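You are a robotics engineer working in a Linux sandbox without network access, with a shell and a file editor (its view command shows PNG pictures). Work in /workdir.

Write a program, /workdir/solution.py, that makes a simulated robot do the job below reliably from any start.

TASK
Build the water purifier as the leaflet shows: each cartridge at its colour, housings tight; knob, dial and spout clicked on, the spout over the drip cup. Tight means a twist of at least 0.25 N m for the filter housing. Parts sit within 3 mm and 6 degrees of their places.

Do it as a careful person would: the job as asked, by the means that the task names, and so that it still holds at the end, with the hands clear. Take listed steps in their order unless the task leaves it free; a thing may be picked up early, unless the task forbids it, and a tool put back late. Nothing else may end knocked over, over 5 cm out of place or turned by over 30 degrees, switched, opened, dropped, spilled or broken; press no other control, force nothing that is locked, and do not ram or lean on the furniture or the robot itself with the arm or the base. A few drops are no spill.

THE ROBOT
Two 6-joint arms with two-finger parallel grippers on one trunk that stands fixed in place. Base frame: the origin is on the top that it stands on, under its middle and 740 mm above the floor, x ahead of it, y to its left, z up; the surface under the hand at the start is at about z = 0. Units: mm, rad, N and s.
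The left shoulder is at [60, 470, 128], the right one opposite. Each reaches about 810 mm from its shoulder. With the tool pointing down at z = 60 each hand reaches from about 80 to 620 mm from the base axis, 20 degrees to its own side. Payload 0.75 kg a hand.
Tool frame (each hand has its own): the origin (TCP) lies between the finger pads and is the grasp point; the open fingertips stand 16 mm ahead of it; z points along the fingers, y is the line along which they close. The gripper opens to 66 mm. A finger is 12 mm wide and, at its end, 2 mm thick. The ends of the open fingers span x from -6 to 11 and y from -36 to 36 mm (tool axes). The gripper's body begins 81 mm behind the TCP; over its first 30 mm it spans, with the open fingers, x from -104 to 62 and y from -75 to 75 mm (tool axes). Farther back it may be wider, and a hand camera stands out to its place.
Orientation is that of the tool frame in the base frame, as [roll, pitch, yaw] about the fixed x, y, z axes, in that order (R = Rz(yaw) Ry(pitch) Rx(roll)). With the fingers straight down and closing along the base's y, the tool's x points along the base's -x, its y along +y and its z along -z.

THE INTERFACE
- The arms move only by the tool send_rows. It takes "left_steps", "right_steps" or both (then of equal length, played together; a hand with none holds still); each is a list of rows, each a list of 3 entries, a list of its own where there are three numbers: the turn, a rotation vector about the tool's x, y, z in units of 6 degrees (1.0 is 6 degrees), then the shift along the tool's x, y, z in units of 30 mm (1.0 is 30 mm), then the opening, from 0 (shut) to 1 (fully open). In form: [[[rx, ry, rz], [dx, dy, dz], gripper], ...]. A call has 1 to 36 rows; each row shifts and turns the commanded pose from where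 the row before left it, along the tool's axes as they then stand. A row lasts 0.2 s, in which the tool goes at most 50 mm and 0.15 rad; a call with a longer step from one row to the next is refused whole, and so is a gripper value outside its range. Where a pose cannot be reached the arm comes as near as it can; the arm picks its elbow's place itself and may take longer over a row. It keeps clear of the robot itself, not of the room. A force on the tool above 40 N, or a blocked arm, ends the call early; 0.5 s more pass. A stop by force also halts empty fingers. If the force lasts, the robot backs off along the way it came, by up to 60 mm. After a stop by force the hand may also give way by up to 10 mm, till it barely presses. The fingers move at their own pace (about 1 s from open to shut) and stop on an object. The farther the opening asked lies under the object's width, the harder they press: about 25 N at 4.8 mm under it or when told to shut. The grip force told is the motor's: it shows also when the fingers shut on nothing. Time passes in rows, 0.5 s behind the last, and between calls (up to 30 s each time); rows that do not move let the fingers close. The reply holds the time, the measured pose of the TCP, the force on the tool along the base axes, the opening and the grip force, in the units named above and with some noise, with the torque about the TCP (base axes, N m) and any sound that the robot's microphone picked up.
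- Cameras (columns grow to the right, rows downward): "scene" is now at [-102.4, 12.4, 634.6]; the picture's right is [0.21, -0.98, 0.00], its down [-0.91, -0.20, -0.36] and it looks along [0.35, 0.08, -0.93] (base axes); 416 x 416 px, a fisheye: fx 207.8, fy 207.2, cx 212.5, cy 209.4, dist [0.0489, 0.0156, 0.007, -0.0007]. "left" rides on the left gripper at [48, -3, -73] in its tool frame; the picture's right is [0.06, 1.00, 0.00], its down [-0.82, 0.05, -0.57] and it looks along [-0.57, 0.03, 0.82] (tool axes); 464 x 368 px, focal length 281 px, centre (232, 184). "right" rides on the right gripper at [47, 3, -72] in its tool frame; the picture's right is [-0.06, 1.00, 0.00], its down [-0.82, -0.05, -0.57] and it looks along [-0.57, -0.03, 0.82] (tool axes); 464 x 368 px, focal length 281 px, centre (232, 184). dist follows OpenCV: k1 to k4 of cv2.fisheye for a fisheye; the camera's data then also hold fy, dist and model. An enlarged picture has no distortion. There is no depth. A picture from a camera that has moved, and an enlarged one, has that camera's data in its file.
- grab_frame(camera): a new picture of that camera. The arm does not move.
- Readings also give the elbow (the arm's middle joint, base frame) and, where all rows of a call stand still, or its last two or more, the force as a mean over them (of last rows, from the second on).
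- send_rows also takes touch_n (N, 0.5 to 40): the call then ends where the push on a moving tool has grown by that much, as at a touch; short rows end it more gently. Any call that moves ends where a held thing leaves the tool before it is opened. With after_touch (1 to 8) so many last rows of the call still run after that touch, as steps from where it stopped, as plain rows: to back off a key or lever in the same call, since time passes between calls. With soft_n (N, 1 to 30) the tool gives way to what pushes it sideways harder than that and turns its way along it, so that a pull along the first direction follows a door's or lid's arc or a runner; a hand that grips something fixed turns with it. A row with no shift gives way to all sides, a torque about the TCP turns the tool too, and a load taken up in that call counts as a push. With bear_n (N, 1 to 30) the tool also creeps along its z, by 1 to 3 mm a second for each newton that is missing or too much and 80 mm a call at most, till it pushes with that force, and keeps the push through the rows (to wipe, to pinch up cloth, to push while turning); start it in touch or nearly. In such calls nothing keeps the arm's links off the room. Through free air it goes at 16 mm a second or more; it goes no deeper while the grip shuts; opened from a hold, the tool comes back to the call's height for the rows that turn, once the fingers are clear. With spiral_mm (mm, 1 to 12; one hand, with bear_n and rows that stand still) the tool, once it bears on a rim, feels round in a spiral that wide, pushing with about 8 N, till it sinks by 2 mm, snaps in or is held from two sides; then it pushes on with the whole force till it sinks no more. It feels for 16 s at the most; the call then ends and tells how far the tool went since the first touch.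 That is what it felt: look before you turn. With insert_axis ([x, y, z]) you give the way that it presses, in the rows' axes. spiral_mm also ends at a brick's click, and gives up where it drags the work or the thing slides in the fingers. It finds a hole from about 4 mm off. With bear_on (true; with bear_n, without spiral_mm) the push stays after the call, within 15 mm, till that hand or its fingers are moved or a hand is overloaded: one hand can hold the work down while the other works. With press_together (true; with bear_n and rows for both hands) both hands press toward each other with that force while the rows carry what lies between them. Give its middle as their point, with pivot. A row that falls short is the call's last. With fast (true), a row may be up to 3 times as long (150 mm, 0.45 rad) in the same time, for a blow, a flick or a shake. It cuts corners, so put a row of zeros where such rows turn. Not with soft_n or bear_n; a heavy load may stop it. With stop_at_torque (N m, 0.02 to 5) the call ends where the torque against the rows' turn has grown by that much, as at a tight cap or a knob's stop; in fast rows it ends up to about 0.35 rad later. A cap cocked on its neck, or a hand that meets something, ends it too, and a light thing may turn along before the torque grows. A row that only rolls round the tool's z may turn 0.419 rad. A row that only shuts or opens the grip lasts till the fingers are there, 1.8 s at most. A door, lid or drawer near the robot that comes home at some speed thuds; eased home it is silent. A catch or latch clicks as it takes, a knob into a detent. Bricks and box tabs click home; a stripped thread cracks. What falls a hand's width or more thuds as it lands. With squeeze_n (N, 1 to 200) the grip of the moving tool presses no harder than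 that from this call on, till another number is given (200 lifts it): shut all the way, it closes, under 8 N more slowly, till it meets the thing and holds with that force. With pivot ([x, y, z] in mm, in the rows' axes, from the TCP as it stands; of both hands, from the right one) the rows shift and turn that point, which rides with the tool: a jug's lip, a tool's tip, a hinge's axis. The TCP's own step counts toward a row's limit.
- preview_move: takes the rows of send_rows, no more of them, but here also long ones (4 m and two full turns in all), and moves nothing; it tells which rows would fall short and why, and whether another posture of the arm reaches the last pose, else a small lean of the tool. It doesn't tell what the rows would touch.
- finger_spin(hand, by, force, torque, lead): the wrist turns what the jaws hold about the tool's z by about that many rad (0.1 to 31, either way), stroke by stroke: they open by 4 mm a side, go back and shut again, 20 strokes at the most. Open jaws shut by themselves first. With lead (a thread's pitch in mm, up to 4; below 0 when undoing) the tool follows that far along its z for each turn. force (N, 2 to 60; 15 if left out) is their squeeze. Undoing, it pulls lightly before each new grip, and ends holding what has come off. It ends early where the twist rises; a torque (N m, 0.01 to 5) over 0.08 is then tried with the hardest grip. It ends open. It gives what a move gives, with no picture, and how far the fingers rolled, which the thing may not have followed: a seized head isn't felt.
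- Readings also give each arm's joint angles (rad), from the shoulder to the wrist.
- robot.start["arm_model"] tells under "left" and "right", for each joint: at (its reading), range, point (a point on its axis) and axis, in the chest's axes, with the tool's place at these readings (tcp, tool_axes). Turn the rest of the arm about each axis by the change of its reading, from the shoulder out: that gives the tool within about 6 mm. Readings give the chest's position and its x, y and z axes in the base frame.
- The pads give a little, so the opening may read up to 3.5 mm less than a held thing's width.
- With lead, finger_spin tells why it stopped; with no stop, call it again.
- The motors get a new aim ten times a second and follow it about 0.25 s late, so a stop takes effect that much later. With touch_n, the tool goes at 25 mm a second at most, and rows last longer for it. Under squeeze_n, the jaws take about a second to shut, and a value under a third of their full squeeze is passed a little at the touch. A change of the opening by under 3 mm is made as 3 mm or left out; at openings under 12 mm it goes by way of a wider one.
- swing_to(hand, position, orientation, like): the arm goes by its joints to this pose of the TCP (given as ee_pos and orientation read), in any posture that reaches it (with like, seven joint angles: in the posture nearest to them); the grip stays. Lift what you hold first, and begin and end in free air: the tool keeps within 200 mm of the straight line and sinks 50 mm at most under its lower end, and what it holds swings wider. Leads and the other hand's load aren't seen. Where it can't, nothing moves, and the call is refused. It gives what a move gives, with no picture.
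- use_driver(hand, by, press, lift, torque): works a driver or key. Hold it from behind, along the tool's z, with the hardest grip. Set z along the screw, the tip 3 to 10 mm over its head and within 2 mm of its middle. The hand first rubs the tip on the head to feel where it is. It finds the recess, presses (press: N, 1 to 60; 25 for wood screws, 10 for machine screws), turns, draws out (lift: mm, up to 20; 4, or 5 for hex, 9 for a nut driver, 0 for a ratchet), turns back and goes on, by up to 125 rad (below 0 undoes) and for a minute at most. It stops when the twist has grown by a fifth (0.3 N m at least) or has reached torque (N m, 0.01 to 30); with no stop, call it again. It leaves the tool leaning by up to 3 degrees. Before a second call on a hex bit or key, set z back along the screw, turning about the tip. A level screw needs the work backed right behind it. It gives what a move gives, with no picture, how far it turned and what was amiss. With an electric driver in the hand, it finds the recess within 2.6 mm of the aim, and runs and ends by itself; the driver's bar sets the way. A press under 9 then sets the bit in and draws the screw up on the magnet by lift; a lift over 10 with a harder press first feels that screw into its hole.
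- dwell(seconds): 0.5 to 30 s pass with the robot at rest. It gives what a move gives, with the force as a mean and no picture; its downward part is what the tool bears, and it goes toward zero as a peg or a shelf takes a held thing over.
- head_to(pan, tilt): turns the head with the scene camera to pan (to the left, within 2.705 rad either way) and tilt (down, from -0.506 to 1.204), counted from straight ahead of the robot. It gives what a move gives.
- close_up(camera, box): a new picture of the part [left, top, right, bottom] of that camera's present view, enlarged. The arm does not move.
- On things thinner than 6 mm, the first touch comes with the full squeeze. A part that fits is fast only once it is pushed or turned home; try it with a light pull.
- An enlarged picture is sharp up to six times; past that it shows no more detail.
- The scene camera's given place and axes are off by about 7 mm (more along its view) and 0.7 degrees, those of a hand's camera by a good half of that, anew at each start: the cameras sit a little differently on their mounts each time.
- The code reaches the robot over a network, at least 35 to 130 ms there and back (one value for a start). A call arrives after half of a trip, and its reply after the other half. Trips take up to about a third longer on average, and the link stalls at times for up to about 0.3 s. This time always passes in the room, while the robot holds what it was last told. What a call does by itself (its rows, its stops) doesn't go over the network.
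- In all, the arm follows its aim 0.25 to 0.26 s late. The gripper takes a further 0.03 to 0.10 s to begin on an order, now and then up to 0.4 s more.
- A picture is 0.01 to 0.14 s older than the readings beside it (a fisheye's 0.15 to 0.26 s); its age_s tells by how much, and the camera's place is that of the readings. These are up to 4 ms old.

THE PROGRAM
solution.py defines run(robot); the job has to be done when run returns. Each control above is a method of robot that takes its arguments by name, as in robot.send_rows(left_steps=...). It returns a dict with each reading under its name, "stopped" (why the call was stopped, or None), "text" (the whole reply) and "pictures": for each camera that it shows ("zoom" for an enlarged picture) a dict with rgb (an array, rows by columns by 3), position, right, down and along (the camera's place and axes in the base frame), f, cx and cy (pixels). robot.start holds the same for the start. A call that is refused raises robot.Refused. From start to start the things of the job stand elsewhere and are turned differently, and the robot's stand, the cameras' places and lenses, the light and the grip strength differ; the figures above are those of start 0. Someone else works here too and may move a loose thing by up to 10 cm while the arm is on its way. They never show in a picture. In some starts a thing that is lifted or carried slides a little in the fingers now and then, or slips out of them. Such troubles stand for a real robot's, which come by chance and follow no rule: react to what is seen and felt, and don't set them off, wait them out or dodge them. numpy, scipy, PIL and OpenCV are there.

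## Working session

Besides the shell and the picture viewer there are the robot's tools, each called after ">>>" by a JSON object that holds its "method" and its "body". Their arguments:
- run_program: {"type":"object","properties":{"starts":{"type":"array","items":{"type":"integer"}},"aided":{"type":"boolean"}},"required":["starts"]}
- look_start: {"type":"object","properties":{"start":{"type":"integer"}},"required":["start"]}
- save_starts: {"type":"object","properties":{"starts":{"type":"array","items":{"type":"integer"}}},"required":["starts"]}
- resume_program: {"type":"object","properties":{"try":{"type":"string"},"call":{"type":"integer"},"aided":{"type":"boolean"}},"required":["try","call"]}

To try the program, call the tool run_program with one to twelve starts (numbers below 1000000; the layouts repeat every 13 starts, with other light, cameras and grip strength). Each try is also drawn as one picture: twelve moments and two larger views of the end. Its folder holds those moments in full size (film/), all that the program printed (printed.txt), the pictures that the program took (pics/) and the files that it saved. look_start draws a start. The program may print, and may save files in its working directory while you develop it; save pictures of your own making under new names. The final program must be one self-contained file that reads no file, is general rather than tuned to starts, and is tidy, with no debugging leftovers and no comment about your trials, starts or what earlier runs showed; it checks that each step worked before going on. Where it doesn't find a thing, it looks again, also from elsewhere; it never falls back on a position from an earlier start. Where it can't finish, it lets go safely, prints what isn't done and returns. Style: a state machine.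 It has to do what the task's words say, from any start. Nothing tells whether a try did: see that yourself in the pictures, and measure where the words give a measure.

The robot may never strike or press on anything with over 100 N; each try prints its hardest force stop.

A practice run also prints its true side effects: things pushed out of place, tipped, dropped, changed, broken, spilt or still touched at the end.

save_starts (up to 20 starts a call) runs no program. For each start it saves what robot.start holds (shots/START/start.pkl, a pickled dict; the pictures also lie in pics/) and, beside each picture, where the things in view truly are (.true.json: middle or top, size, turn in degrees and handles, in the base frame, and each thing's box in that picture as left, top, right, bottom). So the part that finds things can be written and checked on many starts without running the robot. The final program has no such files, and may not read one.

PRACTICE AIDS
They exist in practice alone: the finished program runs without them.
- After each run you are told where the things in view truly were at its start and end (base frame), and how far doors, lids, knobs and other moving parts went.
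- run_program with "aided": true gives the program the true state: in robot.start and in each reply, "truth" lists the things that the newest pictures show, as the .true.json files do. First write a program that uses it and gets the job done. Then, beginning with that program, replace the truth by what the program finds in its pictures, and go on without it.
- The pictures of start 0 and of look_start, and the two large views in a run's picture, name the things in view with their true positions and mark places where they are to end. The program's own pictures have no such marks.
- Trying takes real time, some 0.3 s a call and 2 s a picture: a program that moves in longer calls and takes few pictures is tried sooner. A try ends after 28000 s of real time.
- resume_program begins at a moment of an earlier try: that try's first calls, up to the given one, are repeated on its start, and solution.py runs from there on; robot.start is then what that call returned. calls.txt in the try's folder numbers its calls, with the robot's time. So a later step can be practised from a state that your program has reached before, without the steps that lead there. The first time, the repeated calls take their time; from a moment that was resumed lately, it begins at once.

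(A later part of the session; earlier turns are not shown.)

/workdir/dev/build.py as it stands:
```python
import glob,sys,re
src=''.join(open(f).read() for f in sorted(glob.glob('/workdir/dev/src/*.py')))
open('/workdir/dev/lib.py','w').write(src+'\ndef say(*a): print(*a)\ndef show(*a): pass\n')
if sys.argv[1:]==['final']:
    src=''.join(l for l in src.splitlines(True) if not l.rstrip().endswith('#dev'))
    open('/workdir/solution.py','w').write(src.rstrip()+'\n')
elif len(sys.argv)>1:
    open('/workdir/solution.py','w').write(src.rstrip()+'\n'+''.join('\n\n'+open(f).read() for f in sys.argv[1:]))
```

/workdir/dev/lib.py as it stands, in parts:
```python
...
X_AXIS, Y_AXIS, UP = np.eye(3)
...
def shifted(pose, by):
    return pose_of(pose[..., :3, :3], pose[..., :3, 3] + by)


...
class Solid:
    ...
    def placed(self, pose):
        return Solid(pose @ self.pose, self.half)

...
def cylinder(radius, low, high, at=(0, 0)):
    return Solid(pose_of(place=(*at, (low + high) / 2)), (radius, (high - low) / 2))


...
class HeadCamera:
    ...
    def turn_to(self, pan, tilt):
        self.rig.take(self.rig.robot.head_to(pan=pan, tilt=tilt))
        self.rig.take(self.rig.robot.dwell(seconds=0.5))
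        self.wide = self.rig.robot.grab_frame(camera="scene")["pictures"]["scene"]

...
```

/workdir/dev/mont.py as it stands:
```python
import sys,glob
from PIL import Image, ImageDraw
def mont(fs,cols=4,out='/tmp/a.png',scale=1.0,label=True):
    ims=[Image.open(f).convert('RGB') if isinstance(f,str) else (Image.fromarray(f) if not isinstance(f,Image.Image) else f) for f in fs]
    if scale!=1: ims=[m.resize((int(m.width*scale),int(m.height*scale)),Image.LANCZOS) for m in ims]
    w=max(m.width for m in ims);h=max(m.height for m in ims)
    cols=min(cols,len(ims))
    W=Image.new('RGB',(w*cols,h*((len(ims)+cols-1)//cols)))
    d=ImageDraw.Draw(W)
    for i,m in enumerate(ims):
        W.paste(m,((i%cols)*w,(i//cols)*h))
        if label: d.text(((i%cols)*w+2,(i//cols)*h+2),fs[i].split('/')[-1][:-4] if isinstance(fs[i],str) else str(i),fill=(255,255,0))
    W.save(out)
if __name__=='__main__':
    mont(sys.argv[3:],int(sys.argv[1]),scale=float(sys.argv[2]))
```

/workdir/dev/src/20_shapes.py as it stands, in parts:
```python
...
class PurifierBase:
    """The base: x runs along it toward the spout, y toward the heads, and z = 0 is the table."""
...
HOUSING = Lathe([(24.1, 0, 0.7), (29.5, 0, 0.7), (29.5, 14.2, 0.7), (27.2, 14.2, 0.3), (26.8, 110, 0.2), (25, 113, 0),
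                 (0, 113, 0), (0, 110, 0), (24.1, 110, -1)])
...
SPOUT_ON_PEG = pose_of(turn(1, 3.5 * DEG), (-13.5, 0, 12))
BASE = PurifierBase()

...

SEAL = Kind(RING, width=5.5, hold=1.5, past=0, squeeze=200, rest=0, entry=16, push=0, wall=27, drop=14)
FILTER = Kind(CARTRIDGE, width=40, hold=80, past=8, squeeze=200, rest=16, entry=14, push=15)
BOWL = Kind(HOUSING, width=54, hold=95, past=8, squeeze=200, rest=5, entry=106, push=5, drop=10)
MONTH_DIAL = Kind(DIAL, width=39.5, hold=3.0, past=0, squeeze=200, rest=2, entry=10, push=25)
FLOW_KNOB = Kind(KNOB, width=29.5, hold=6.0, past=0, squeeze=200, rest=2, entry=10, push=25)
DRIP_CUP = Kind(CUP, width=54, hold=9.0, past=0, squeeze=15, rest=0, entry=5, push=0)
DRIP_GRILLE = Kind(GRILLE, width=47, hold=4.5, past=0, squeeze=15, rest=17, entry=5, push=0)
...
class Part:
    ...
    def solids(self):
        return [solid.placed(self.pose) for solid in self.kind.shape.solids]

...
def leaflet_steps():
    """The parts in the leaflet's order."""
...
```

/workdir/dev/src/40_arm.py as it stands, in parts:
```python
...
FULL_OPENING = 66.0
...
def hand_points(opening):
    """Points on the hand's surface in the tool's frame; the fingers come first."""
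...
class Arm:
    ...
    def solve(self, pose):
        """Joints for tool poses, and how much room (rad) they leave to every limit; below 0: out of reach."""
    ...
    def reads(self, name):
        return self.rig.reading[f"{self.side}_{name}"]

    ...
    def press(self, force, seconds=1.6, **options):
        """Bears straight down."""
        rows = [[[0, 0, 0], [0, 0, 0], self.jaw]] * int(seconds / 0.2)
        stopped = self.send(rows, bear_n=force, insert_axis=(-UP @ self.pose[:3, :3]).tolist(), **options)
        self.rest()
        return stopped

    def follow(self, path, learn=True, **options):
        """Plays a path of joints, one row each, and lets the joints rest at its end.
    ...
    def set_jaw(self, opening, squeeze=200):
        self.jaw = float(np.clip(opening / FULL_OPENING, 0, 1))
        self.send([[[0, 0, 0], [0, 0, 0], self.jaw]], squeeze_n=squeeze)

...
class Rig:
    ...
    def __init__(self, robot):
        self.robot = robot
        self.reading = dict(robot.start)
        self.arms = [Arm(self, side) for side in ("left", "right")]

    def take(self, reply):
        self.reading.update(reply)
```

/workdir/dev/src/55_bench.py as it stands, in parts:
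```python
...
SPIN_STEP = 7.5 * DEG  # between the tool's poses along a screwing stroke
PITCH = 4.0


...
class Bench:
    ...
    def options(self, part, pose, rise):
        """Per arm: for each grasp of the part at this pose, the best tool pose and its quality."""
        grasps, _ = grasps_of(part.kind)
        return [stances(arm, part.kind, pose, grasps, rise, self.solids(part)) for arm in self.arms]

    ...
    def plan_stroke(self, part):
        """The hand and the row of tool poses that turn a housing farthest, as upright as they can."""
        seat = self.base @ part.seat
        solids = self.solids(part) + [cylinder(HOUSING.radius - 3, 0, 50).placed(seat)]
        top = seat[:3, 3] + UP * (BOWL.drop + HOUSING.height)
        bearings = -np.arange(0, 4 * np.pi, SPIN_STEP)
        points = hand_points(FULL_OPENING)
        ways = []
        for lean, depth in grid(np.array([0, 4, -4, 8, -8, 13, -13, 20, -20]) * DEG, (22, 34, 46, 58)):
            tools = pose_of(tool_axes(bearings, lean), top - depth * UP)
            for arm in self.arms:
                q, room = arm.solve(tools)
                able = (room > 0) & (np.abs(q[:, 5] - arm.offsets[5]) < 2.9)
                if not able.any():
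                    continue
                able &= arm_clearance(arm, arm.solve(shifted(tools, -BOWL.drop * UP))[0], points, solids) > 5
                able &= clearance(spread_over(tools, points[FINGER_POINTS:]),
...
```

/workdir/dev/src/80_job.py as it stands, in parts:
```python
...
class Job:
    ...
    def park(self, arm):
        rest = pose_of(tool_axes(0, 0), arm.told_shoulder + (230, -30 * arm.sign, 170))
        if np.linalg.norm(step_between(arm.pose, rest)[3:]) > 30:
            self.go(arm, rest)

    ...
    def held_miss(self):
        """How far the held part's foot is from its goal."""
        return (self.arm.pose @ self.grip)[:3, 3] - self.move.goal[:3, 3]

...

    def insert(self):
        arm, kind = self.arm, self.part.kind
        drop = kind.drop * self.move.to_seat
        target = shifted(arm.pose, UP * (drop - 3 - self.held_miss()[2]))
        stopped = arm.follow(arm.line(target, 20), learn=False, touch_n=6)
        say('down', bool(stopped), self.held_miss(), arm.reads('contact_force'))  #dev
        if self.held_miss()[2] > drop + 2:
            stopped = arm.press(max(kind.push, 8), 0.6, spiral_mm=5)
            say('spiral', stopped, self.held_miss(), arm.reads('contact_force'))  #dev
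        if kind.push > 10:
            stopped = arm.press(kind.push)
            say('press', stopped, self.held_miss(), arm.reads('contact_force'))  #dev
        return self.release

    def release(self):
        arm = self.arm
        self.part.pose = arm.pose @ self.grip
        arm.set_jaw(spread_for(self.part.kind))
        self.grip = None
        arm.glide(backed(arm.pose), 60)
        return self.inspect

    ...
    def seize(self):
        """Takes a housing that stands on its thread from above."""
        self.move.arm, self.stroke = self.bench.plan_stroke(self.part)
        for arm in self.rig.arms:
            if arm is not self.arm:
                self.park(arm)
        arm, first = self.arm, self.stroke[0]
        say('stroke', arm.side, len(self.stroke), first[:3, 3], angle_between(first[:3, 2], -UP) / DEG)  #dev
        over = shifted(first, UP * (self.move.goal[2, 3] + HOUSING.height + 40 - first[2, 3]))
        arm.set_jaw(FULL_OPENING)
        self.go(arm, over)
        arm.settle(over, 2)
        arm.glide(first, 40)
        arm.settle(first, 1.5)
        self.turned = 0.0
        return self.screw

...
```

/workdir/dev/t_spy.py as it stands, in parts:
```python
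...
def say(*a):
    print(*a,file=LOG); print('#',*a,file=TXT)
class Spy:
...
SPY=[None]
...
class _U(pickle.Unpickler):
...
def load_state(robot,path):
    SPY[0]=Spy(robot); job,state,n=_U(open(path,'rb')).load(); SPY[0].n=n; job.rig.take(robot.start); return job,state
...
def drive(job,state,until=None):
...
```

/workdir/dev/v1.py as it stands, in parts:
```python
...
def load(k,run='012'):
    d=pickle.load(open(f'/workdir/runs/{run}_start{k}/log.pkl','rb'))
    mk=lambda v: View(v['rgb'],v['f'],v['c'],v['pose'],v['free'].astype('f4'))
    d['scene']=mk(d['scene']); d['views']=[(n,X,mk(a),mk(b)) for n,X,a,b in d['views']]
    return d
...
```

```bash
cd /workdir/runs/024_start14; grep -n "bear_n" texts.txt | cut -c1-420; tail -4 texts.txt | cut -c1-400; ls v*.jpg | tail -14 | tr '\n' ' '; python3 /workdir/dev/mont.py 4 0.7 $(ls v*.jpg | tail -12)
```

```text
125:333 send_rows {'right_steps': 2, 'bear_n': 8, 'insert_axis': [-0.01, 0.0, 1.0], 'spiral_mm': 5} 623.3 right joints allow a turn about the tool's z of: [2.793, -3.142]
292:436 send_rows {'right_steps': 2, 'bear_n': 8, 'insert_axis': [0.25, -0.0, 0.97], 'spiral_mm': 5} 879.3 right joints allow a turn about the tool's z of: [3.84, -2.094]
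412:510 send_rows {'right_steps': 8, 'bear_n': 25, 'insert_axis': [-0.37, -0.01, 0.93]} 1055.2 right joints allow a turn about the tool's z of: [2.618, -3.316]|heard: snap
473:549 send_rows {'right_steps': 2, 'bear_n': 25, 'insert_axis': [-0.4, 0.0, 0.92], 'spiral_mm': 5} 1116.0 right joints allow a turn about the tool's z of: [1.571, -4.363]|the right tool went since the first touch: [-0.3, -0.6, -8.4]|heard: snap|stopped in row 2 (right hand): it sank and bears again, or is held from two sides; the commanded pose is now the measured one
476:551 send_rows {'right_steps': 8, 'bear_n': 25, 'insert_axis': [-0.41, -0.01, 0.91]} 1119.0 right joints allow a turn about the tool's z of: [1.571, -4.363]
# grip found 0.78 vis 0.85 [ 0.49 -0.04  0.44  0.41 -0.5  -0.28] opening 53.6
# -- 566 bring 1139
567 send_rows {'right_steps': 28} 1143.8 right joints allow a turn about the tool's z of: [2.967, -2.967]|stopped in row 5 (right hand): the held thing left the tool; the commanded pose is now the measured one
568 swing_to {'hand': 'right', 'position': [178.53, -434.54, 166.96], 'like': [0.19, -0.29, 0.0, 2.24, 0.06, 1.88, -0.02], 'orientation': [3.05, -0.69, -2.9]} 1144.6 
v0423_base.jpg v0441_sight.jpg v0486_sight.jpg v0493_grip.jpg v0496_grip.jpg v0497_base.jpg v0515_sight.jpg v0519_sight.jpg v0532_grip.jpg v0535_grip.jpg v0536_base.jpg v0556_sight.jpg v0560_sight.jpg v0566_grip.jpg 
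```

View /tmp/a.png

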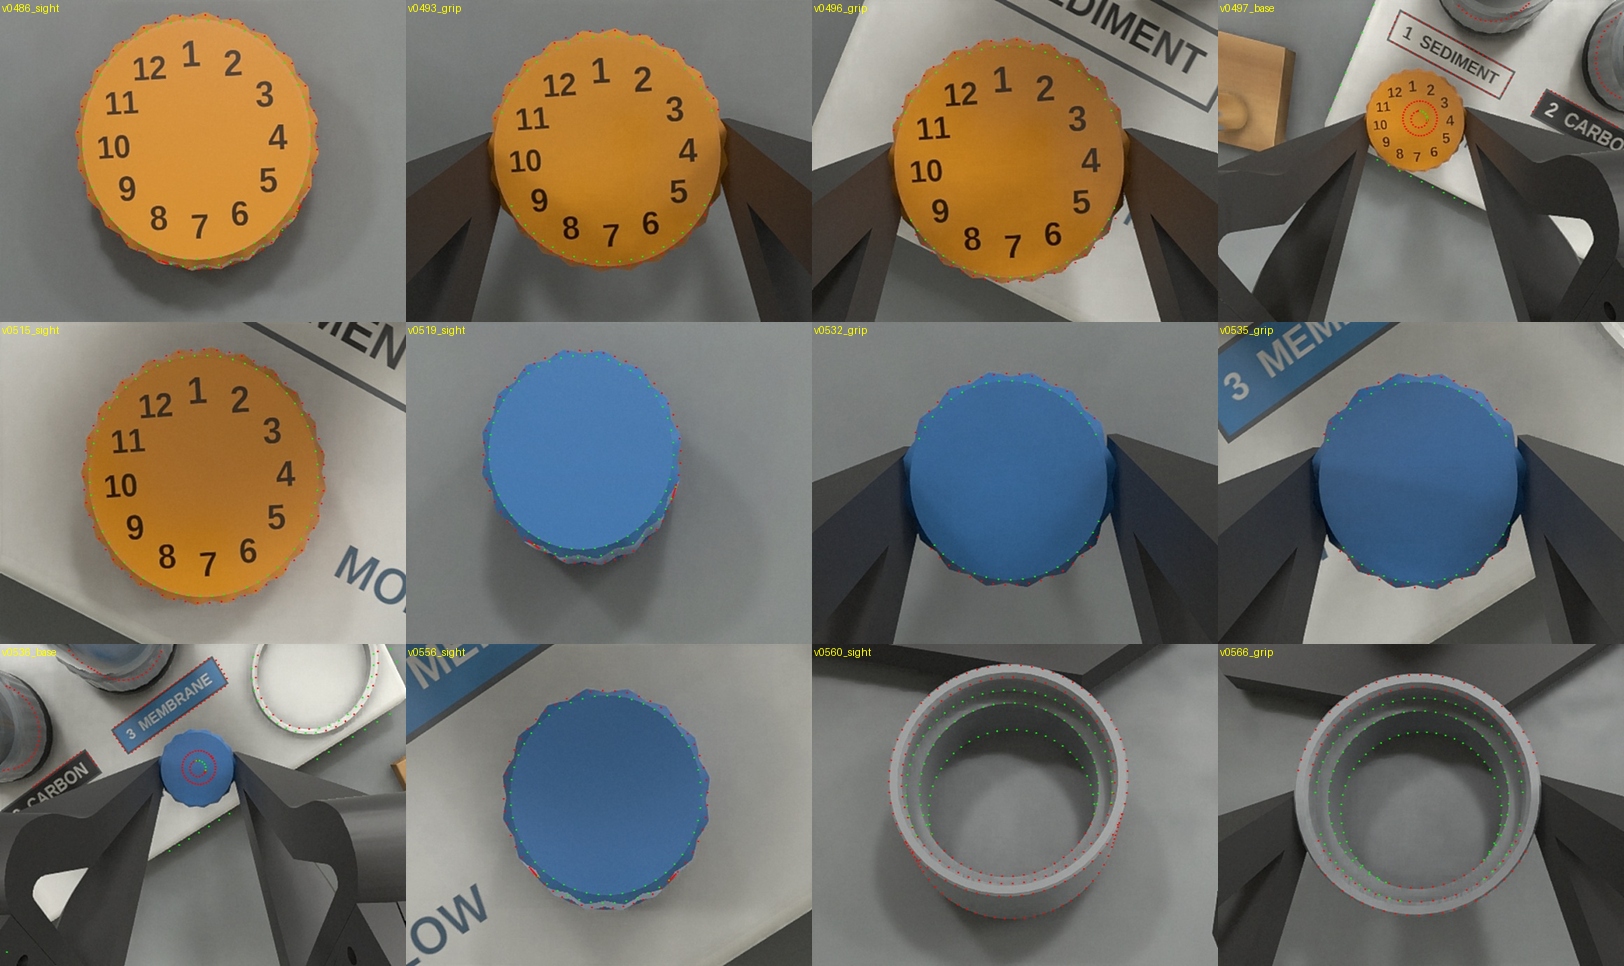

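```bash
cd /workdir/dev
python3 - <<'E'
p='src/20_shapes.py'; s=open(p).read()
s=s.replace("squeeze=200, rest=2, entry=10, push=25","squeeze=200, rest=3, entry=9, push=25")
s=s.replace("squeeze=15","squeeze=200")
s=s.replace("BASE = PurifierBase()","HOUSING.solids = [cylinder(27.2, 0, 113), cylinder(29.5, 0, 14.2)]\nBASE = PurifierBase()")
open(p,'w').write(s)
p='src/55_bench.py'; s=open(p).read()
s=s.replace("(22, 34, 46, 58)","(14, 26, 38, 50, 60)").replace("hand_points(FULL_OPENING)\n        ways","hand_points(LOOSE)\n        ways").replace("PITCH = 4.0","PITCH = 4.0\nLOOSE = 62.0  # the opening at which the fingers go back round a housing")
s=s.replace("self.solids(part) + [cylinder(HOUSING.radius - 3, 0, 50).placed(seat)]","self.solids(part)")
open(p,'w').write(s)
p='src/80_job.py'; s=open(p).read()
old=s[s.index("    def insert(self):"):s.index("    def release(self):")]
s=s.replace(old,'''    def descend(self, height):
        """Lowers the held part till its foot is so far over its goal. Returns how much is left of the way."""
        target = shifted(self.arm.pose, UP * (height - self.held_miss()[2]))
        self.arm.follow(self.arm.line(target, 22), learn=False, touch_n=20)
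        say('down to %.0f' % height, self.held_miss(), self.arm.reads('contact_force'))  #dev
        return self.held_miss()[2] - height

    def insert(self):
        arm, kind = self.arm, self.part.kind
        if not self.move.to_seat:
            self.descend(-2)
            return self.release
        heard = len(self.rig.sounds)
        for height in sorted({max(kind.entry - 7, kind.drop - 2), kind.drop - 2}, reverse=True):
            if self.descend(height) > 4:
                stopped = arm.press(max(kind.push, 8), 0.6, spiral_mm=5)
                say('spiral', stopped, self.held_miss(), arm.reads('contact_force'))  #dev
        if kind.push > 20 and "snap" not in self.rig.sounds[heard:]:
            stopped = arm.press(kind.push)
            say('press', stopped, self.held_miss(), arm.reads('contact_force'))  #dev
        say('sounds', self.rig.sounds[heard:])  #dev
        return self.release

''')
s=s.replace('''        arm.set_jaw(FULL_OPENING)
        arm.follow(arm.solve(shifted(self.stroke[count::-1], -UP * sunk[-1]))[0])
''','''        arm.set_jaw(LOOSE)
        arm.follow(arm.solve(shifted(self.stroke[count::-1], -UP * sunk[-1]))[0])
''')
open(p,'w').write(s)
p='src/40_arm.py'; s=open(p).read()
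s=s.replace('''        self.reading.update(reply)
''','''        self.reading.update(reply)
        for line in reply.get("text", "").splitlines():
            if line.startswith("heard:"):
                self.sounds += line[6:].replace(",", " ").split()
''').replace("        self.reading = dict(robot.start)\n","        self.reading = dict(robot.start)\n        self.sounds = []\n")
open(p,'w').write(s)
E
cat > e1.py <<'E'
def run(robot):
    job,state=load_state(robot,'/workdir/runs/024_start14/s0556_choose.pkl') if 0 else (None,None)
E
cat > e1.py <<'E'
def resume(robot,path):
    SPY[0]=Spy(robot); job,state,n=_U(open(path,'rb')).load(); SPY[0].n=n; job.rig.sounds=[]; job.rig.take(robot.start)
    for p,n in zip(job.bench.parts,leaflet_steps()): p.seat=n.seat
    return job,state
def run(robot):
    job,state=resume(robot,'/workdir/runs/024_start14/s0556_choose.pkl')
    drive(job,state)
    for a in job.rig.arms: job.park(a)
    job.head.turn_to(0,1.0); say(SPY[0].truth)
E
python3 build.py t_spy.py e1.py
```

```text
(no output)
```

>>> {"method": "resume_program", "body": {"try": "024_start14", "call": 556, "aided": true}}

```text
start 14: the program crashed; ended at 1255 s after 78 calls; force stops 0; side effects: none; picture: runs/025_start14/film.png
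truly, at the start (base frame, mm): purifier base middle [243.0, -9.0, 28.0], turned 87.0 degrees; sealing ring middle [394.0, 170.0, 17.0], turned -93.0 degrees; sediment cartridge middle [324.0, -387.0, 48.0], turned -77.0 degrees; sealing ring middle [399.0, 260.0, 17.0], turned -93.0 degrees; carbon cartridge middle [311.0, -448.0, 48.0], turned -93.0 degrees; sealing ring middle [405.0, 350.0, 17.0], turned -93.0 degrees; membrane cartridge middle [344.0, -317.0, 48.0], turned 93.0 degrees; spout collar middle [487.0, -50.0, 5.0], turned 112.0 degrees; drip cup middle [196.0, -439.0, 11.0], turned 104.0 degrees; drip grille middle [504.0, 209.0, 5.0], turned -167.0 degrees; filter housing middle [457.0, -195.0, 29.0], turned 67.0 degrees; filter housing middle [453.0, -311.0, 29.0], turned 4.0 degrees; filter housing middle [415.0, -480.0, 29.0], turned 157.0 degrees; swan-neck spout middle [291.0, -237.0, 73.0], turned -80.0 degrees; flow knob middle [476.0, -382.0, 10.0], turned 127.0 degrees; month dial middle [126.0, -290.0, 7.0], turned 80.0 degrees
truly, at the end (base frame, mm): purifier base middle [243.0, -9.0, 28.0], turned 87.0 degrees; sealing ring middle [212.0, 46.0, 29.0], turned 76.0 degrees; sediment cartridge middle [204.0, -122.0, 90.0], turned -65.0 degrees; carbon cartridge middle [208.0, -38.0, 90.0], turned -38.0 degrees; membrane cartridge middle [212.0, 46.0, 90.0], turned -165.0 degrees; spout collar middle [215.0, 120.0, 31.0], turned 110.0 degrees; drip cup middle [285.0, 112.0, 37.0], turned 37.0 degrees; drip grille middle [285.0, 111.0, 47.0], turned -23.0 degrees; filter housing middle [212.0, 46.0, 91.0], turned -77.0 degrees; filter housing middle [204.0, -122.0, 87.0], turned 117.0 degrees; filter housing middle [208.0, -38.0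, 87.0], turned 99.0 degrees; swan-neck spout middle [291.0, -238.0, 73.0], turned -80.0 degrees; flow knob middle [290.0, 38.0, 39.0], turned 100.0 degrees; month dial middle [282.0, -126.0, 36.0], turned 117.0 degrees; peg block middle [313.0, -234.0, 14.0], turned -80.0 degrees; ribbed board middle [399.0, 260.0, 7.0], turned -93.0 degrees
Traceback (most recent call last):
  File "solution.py", line 1735, in run
    drive(job,state)
    ~~~~~^^^^^^^^^^^
  File "solution.py", line 1725, in drive
    name=state.__name__; state=state()
                               ~~~~~^^
  File "solution.py", line 1501, in locate
    fit = self.sight(self.part, 12)
  File "solution.py", line 1432, in sight
    shape, views = part.kind.shape, self.close_look(part.kind.shape, part.pose)
                                    ~~~~~~~~~~~~~~~^^^^^^^^^^^^^^^^^^^^^^^^^^^^
  File "solution.py", line 1427, in close_look
    zoom = min(0.95 * away / np.hypot(2 * shape.radius, shape.height), 4)
                                          ^^^^^^^^^^^^
AttributeError: 'SwanNeck' object has no attribute 'radius'
```

```bash
cd /workdir/runs/; cd $(ls -d * | tail -1); grep -v "^--" log.txt | cut -c1-220; grep -i "heard\|REFUSED" texts.txt | cut -c1-300;  python3 /workdir/dev/mont.py 5 0.6 $(ls v*.jpg | tail -20)
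```

```text
PLAN drip cup right merit 1.12 seat leans 39.99999999999999 39.99999999999999
sight drip cup found 0.72 vis 1.00 [-0.22  0.32 -0.11 -2.74 -1.74 -3.35]
grasp err 1.0 opening 53.0 force 31.3 shift [0.  0.1 0.1]
grip found 0.75 vis 0.83 [ 0.69 -0.15  0.62 -0.07 -0.5  -0.32] opening 53.0
grip found 0.77 vis 0.85 [-0.78 -3.92 -0.74 -0.97  0.21 -0.63] opening 53.0
base found 0.85 vis 0.13 [ 0.02 -0.   -0.04 -0.37 -1.38 -1.45] sd [0.15 0.24 0.24]
aligned 1.6 [ 0.12 -1.2   7.87]
down to -2 [ 0.82 -0.02 -0.13] [-0.7, 1.8, -2.3]
sounds []
sight drip cup found 0.73 vis 0.82 [-0.24 -0.16 -0.01  0.92 -0.06 -0.83]
TRUTH [123. -36.] z[26.0, 48.0] tilt 0 yaw -50 base [243.0, -9.0, 28.0] 87.0
PLAN drip grille left merit 1.80 seat leans 24.000000000000004 24.000000000000004
sight drip grille found 0.97 vis 1.00 [ 0.07  0.07  0.   -2.6  -0.68 -2.8 ]
grasp err 0.8 opening 45.0 force 31.7 shift [ 0.47 -0.02  0.52]
grip found 0.90 vis 0.75 [ 0.04 -0.45  0.05 -0.84 -0.57 -0.72] opening 45.0
grip found 0.70 vis 0.75 [ 0.1   0.48 -0.06  0.68  1.21  1.65] opening 45.0
base found 0.96 vis 0.09 [-0.01  0.02 -0.03 -0.48  1.01  0.23] sd [0.23 0.24 0.38]
aligned 0.4 [-0.05  0.13  8.63]
down to -2 [ 0.46  0.19 -0.44] [-5.5, 5.7, -0.9]
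sounds []
sight drip grille found 1.00 vis 1.00 [ 0.03 -0.03 -0.    0.07 -0.37 -3.73]
TRUTH [122. -36.] z[42.0, 51.0] tilt 0 yaw -110 base [243.0, -9.0, 28.0] 87.0
PLAN spout collar left merit 1.18 seat leans 24.000000000000004 24.000000000000004
sight spout collar found 0.80 vis 1.00 [ 0.1   0.    0.01 -1.76 -0.27 -0.06]
grasp err 0.6 opening 34.3 force 31.8 shift [-0.25  0.25  2.42]
grip found 0.79 vis 0.80 [-0.2  -0.4   0.08  0.2  -0.15  1.52] opening 34.3
grip found 0.70 vis 0.80 [-0.07 -0.06  0.03 -0.06  0.01  0.05] opening 34.3
base found 0.84 vis 0.09 [-0.07 -0.05  0.15 -0.84 -0.69  0.43] sd [0.23 0.26 0.45]
aligned 0.4 [-0.1  -0.17 28.6 ]
down to 18 [ 0.59  0.51 18.11] [1.6, 0.1, -0.8]
down to -2 [ 0.04 -0.52  0.27] [-1.6, 2.5, 2.0]
sounds []
sight spout collar found 0.78 vis 0.48 [ 0.17 -0.07 -0.   -0.33 -0.02  0.46]
TRUTH [127.  35.] z[26.0, 36.0] tilt 0 yaw 23 base [243.0, -9.0, 28.0] 87.0
PLAN spout right merit 1.24 seat leans 16.479738594556434 15.999999999999993
```

```bash
cd /workdir; wc -l dev/src/*.py dev/*.py
```

```text
   154 dev/src/10_geometry.py
   295 dev/src/20_shapes.py
   214 dev/src/30_vision.py
   288 dev/src/40_arm.py
   154 dev/src/50_planning.py
   118 dev/src/55_bench.py
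   168 dev/src/60_survey.py
   266 dev/src/80_job.py
    20 dev/a1.py
    14 dev/a2.py
    40 dev/armfit.py
   108 dev/ba.py
    22 dev/ba2.py
     8 dev/build.py
    23 dev/cal2.py
    21 dev/cal3.py
    18 dev/dbg.py
     9 dev/e1.py
    17 dev/fing.py
    19 dev/fing2.py
    30 dev/fing3.py
    23 dev/grip_view.py
    38 dev/k1.py
    38 dev/k2.py
    14 dev/k3.py
  1660 dev/lib.py
    15 dev/mont.py
    17 dev/ortho.py
    32 dev/p1.py
    11 dev/play.py
    22 dev/r1.py
    16 dev/r2.py
    23 dev/r3.py
     4 dev/r4.py
    14 dev/r5.py
    26 dev/r6.py
    13 dev/r7.py
    10 dev/reach.py
    30 dev/refine.py
    19 dev/sag.py
    29 dev/t1.py
    18 dev/t2.py
     9 dev/t3.py
    10 dev/t4.py
    28 dev/t_cal.py
    69 dev/t_spy.py
    10 dev/v1.py
     9 dev/v2.py
    44 dev/x_base.py
  4257 total
```

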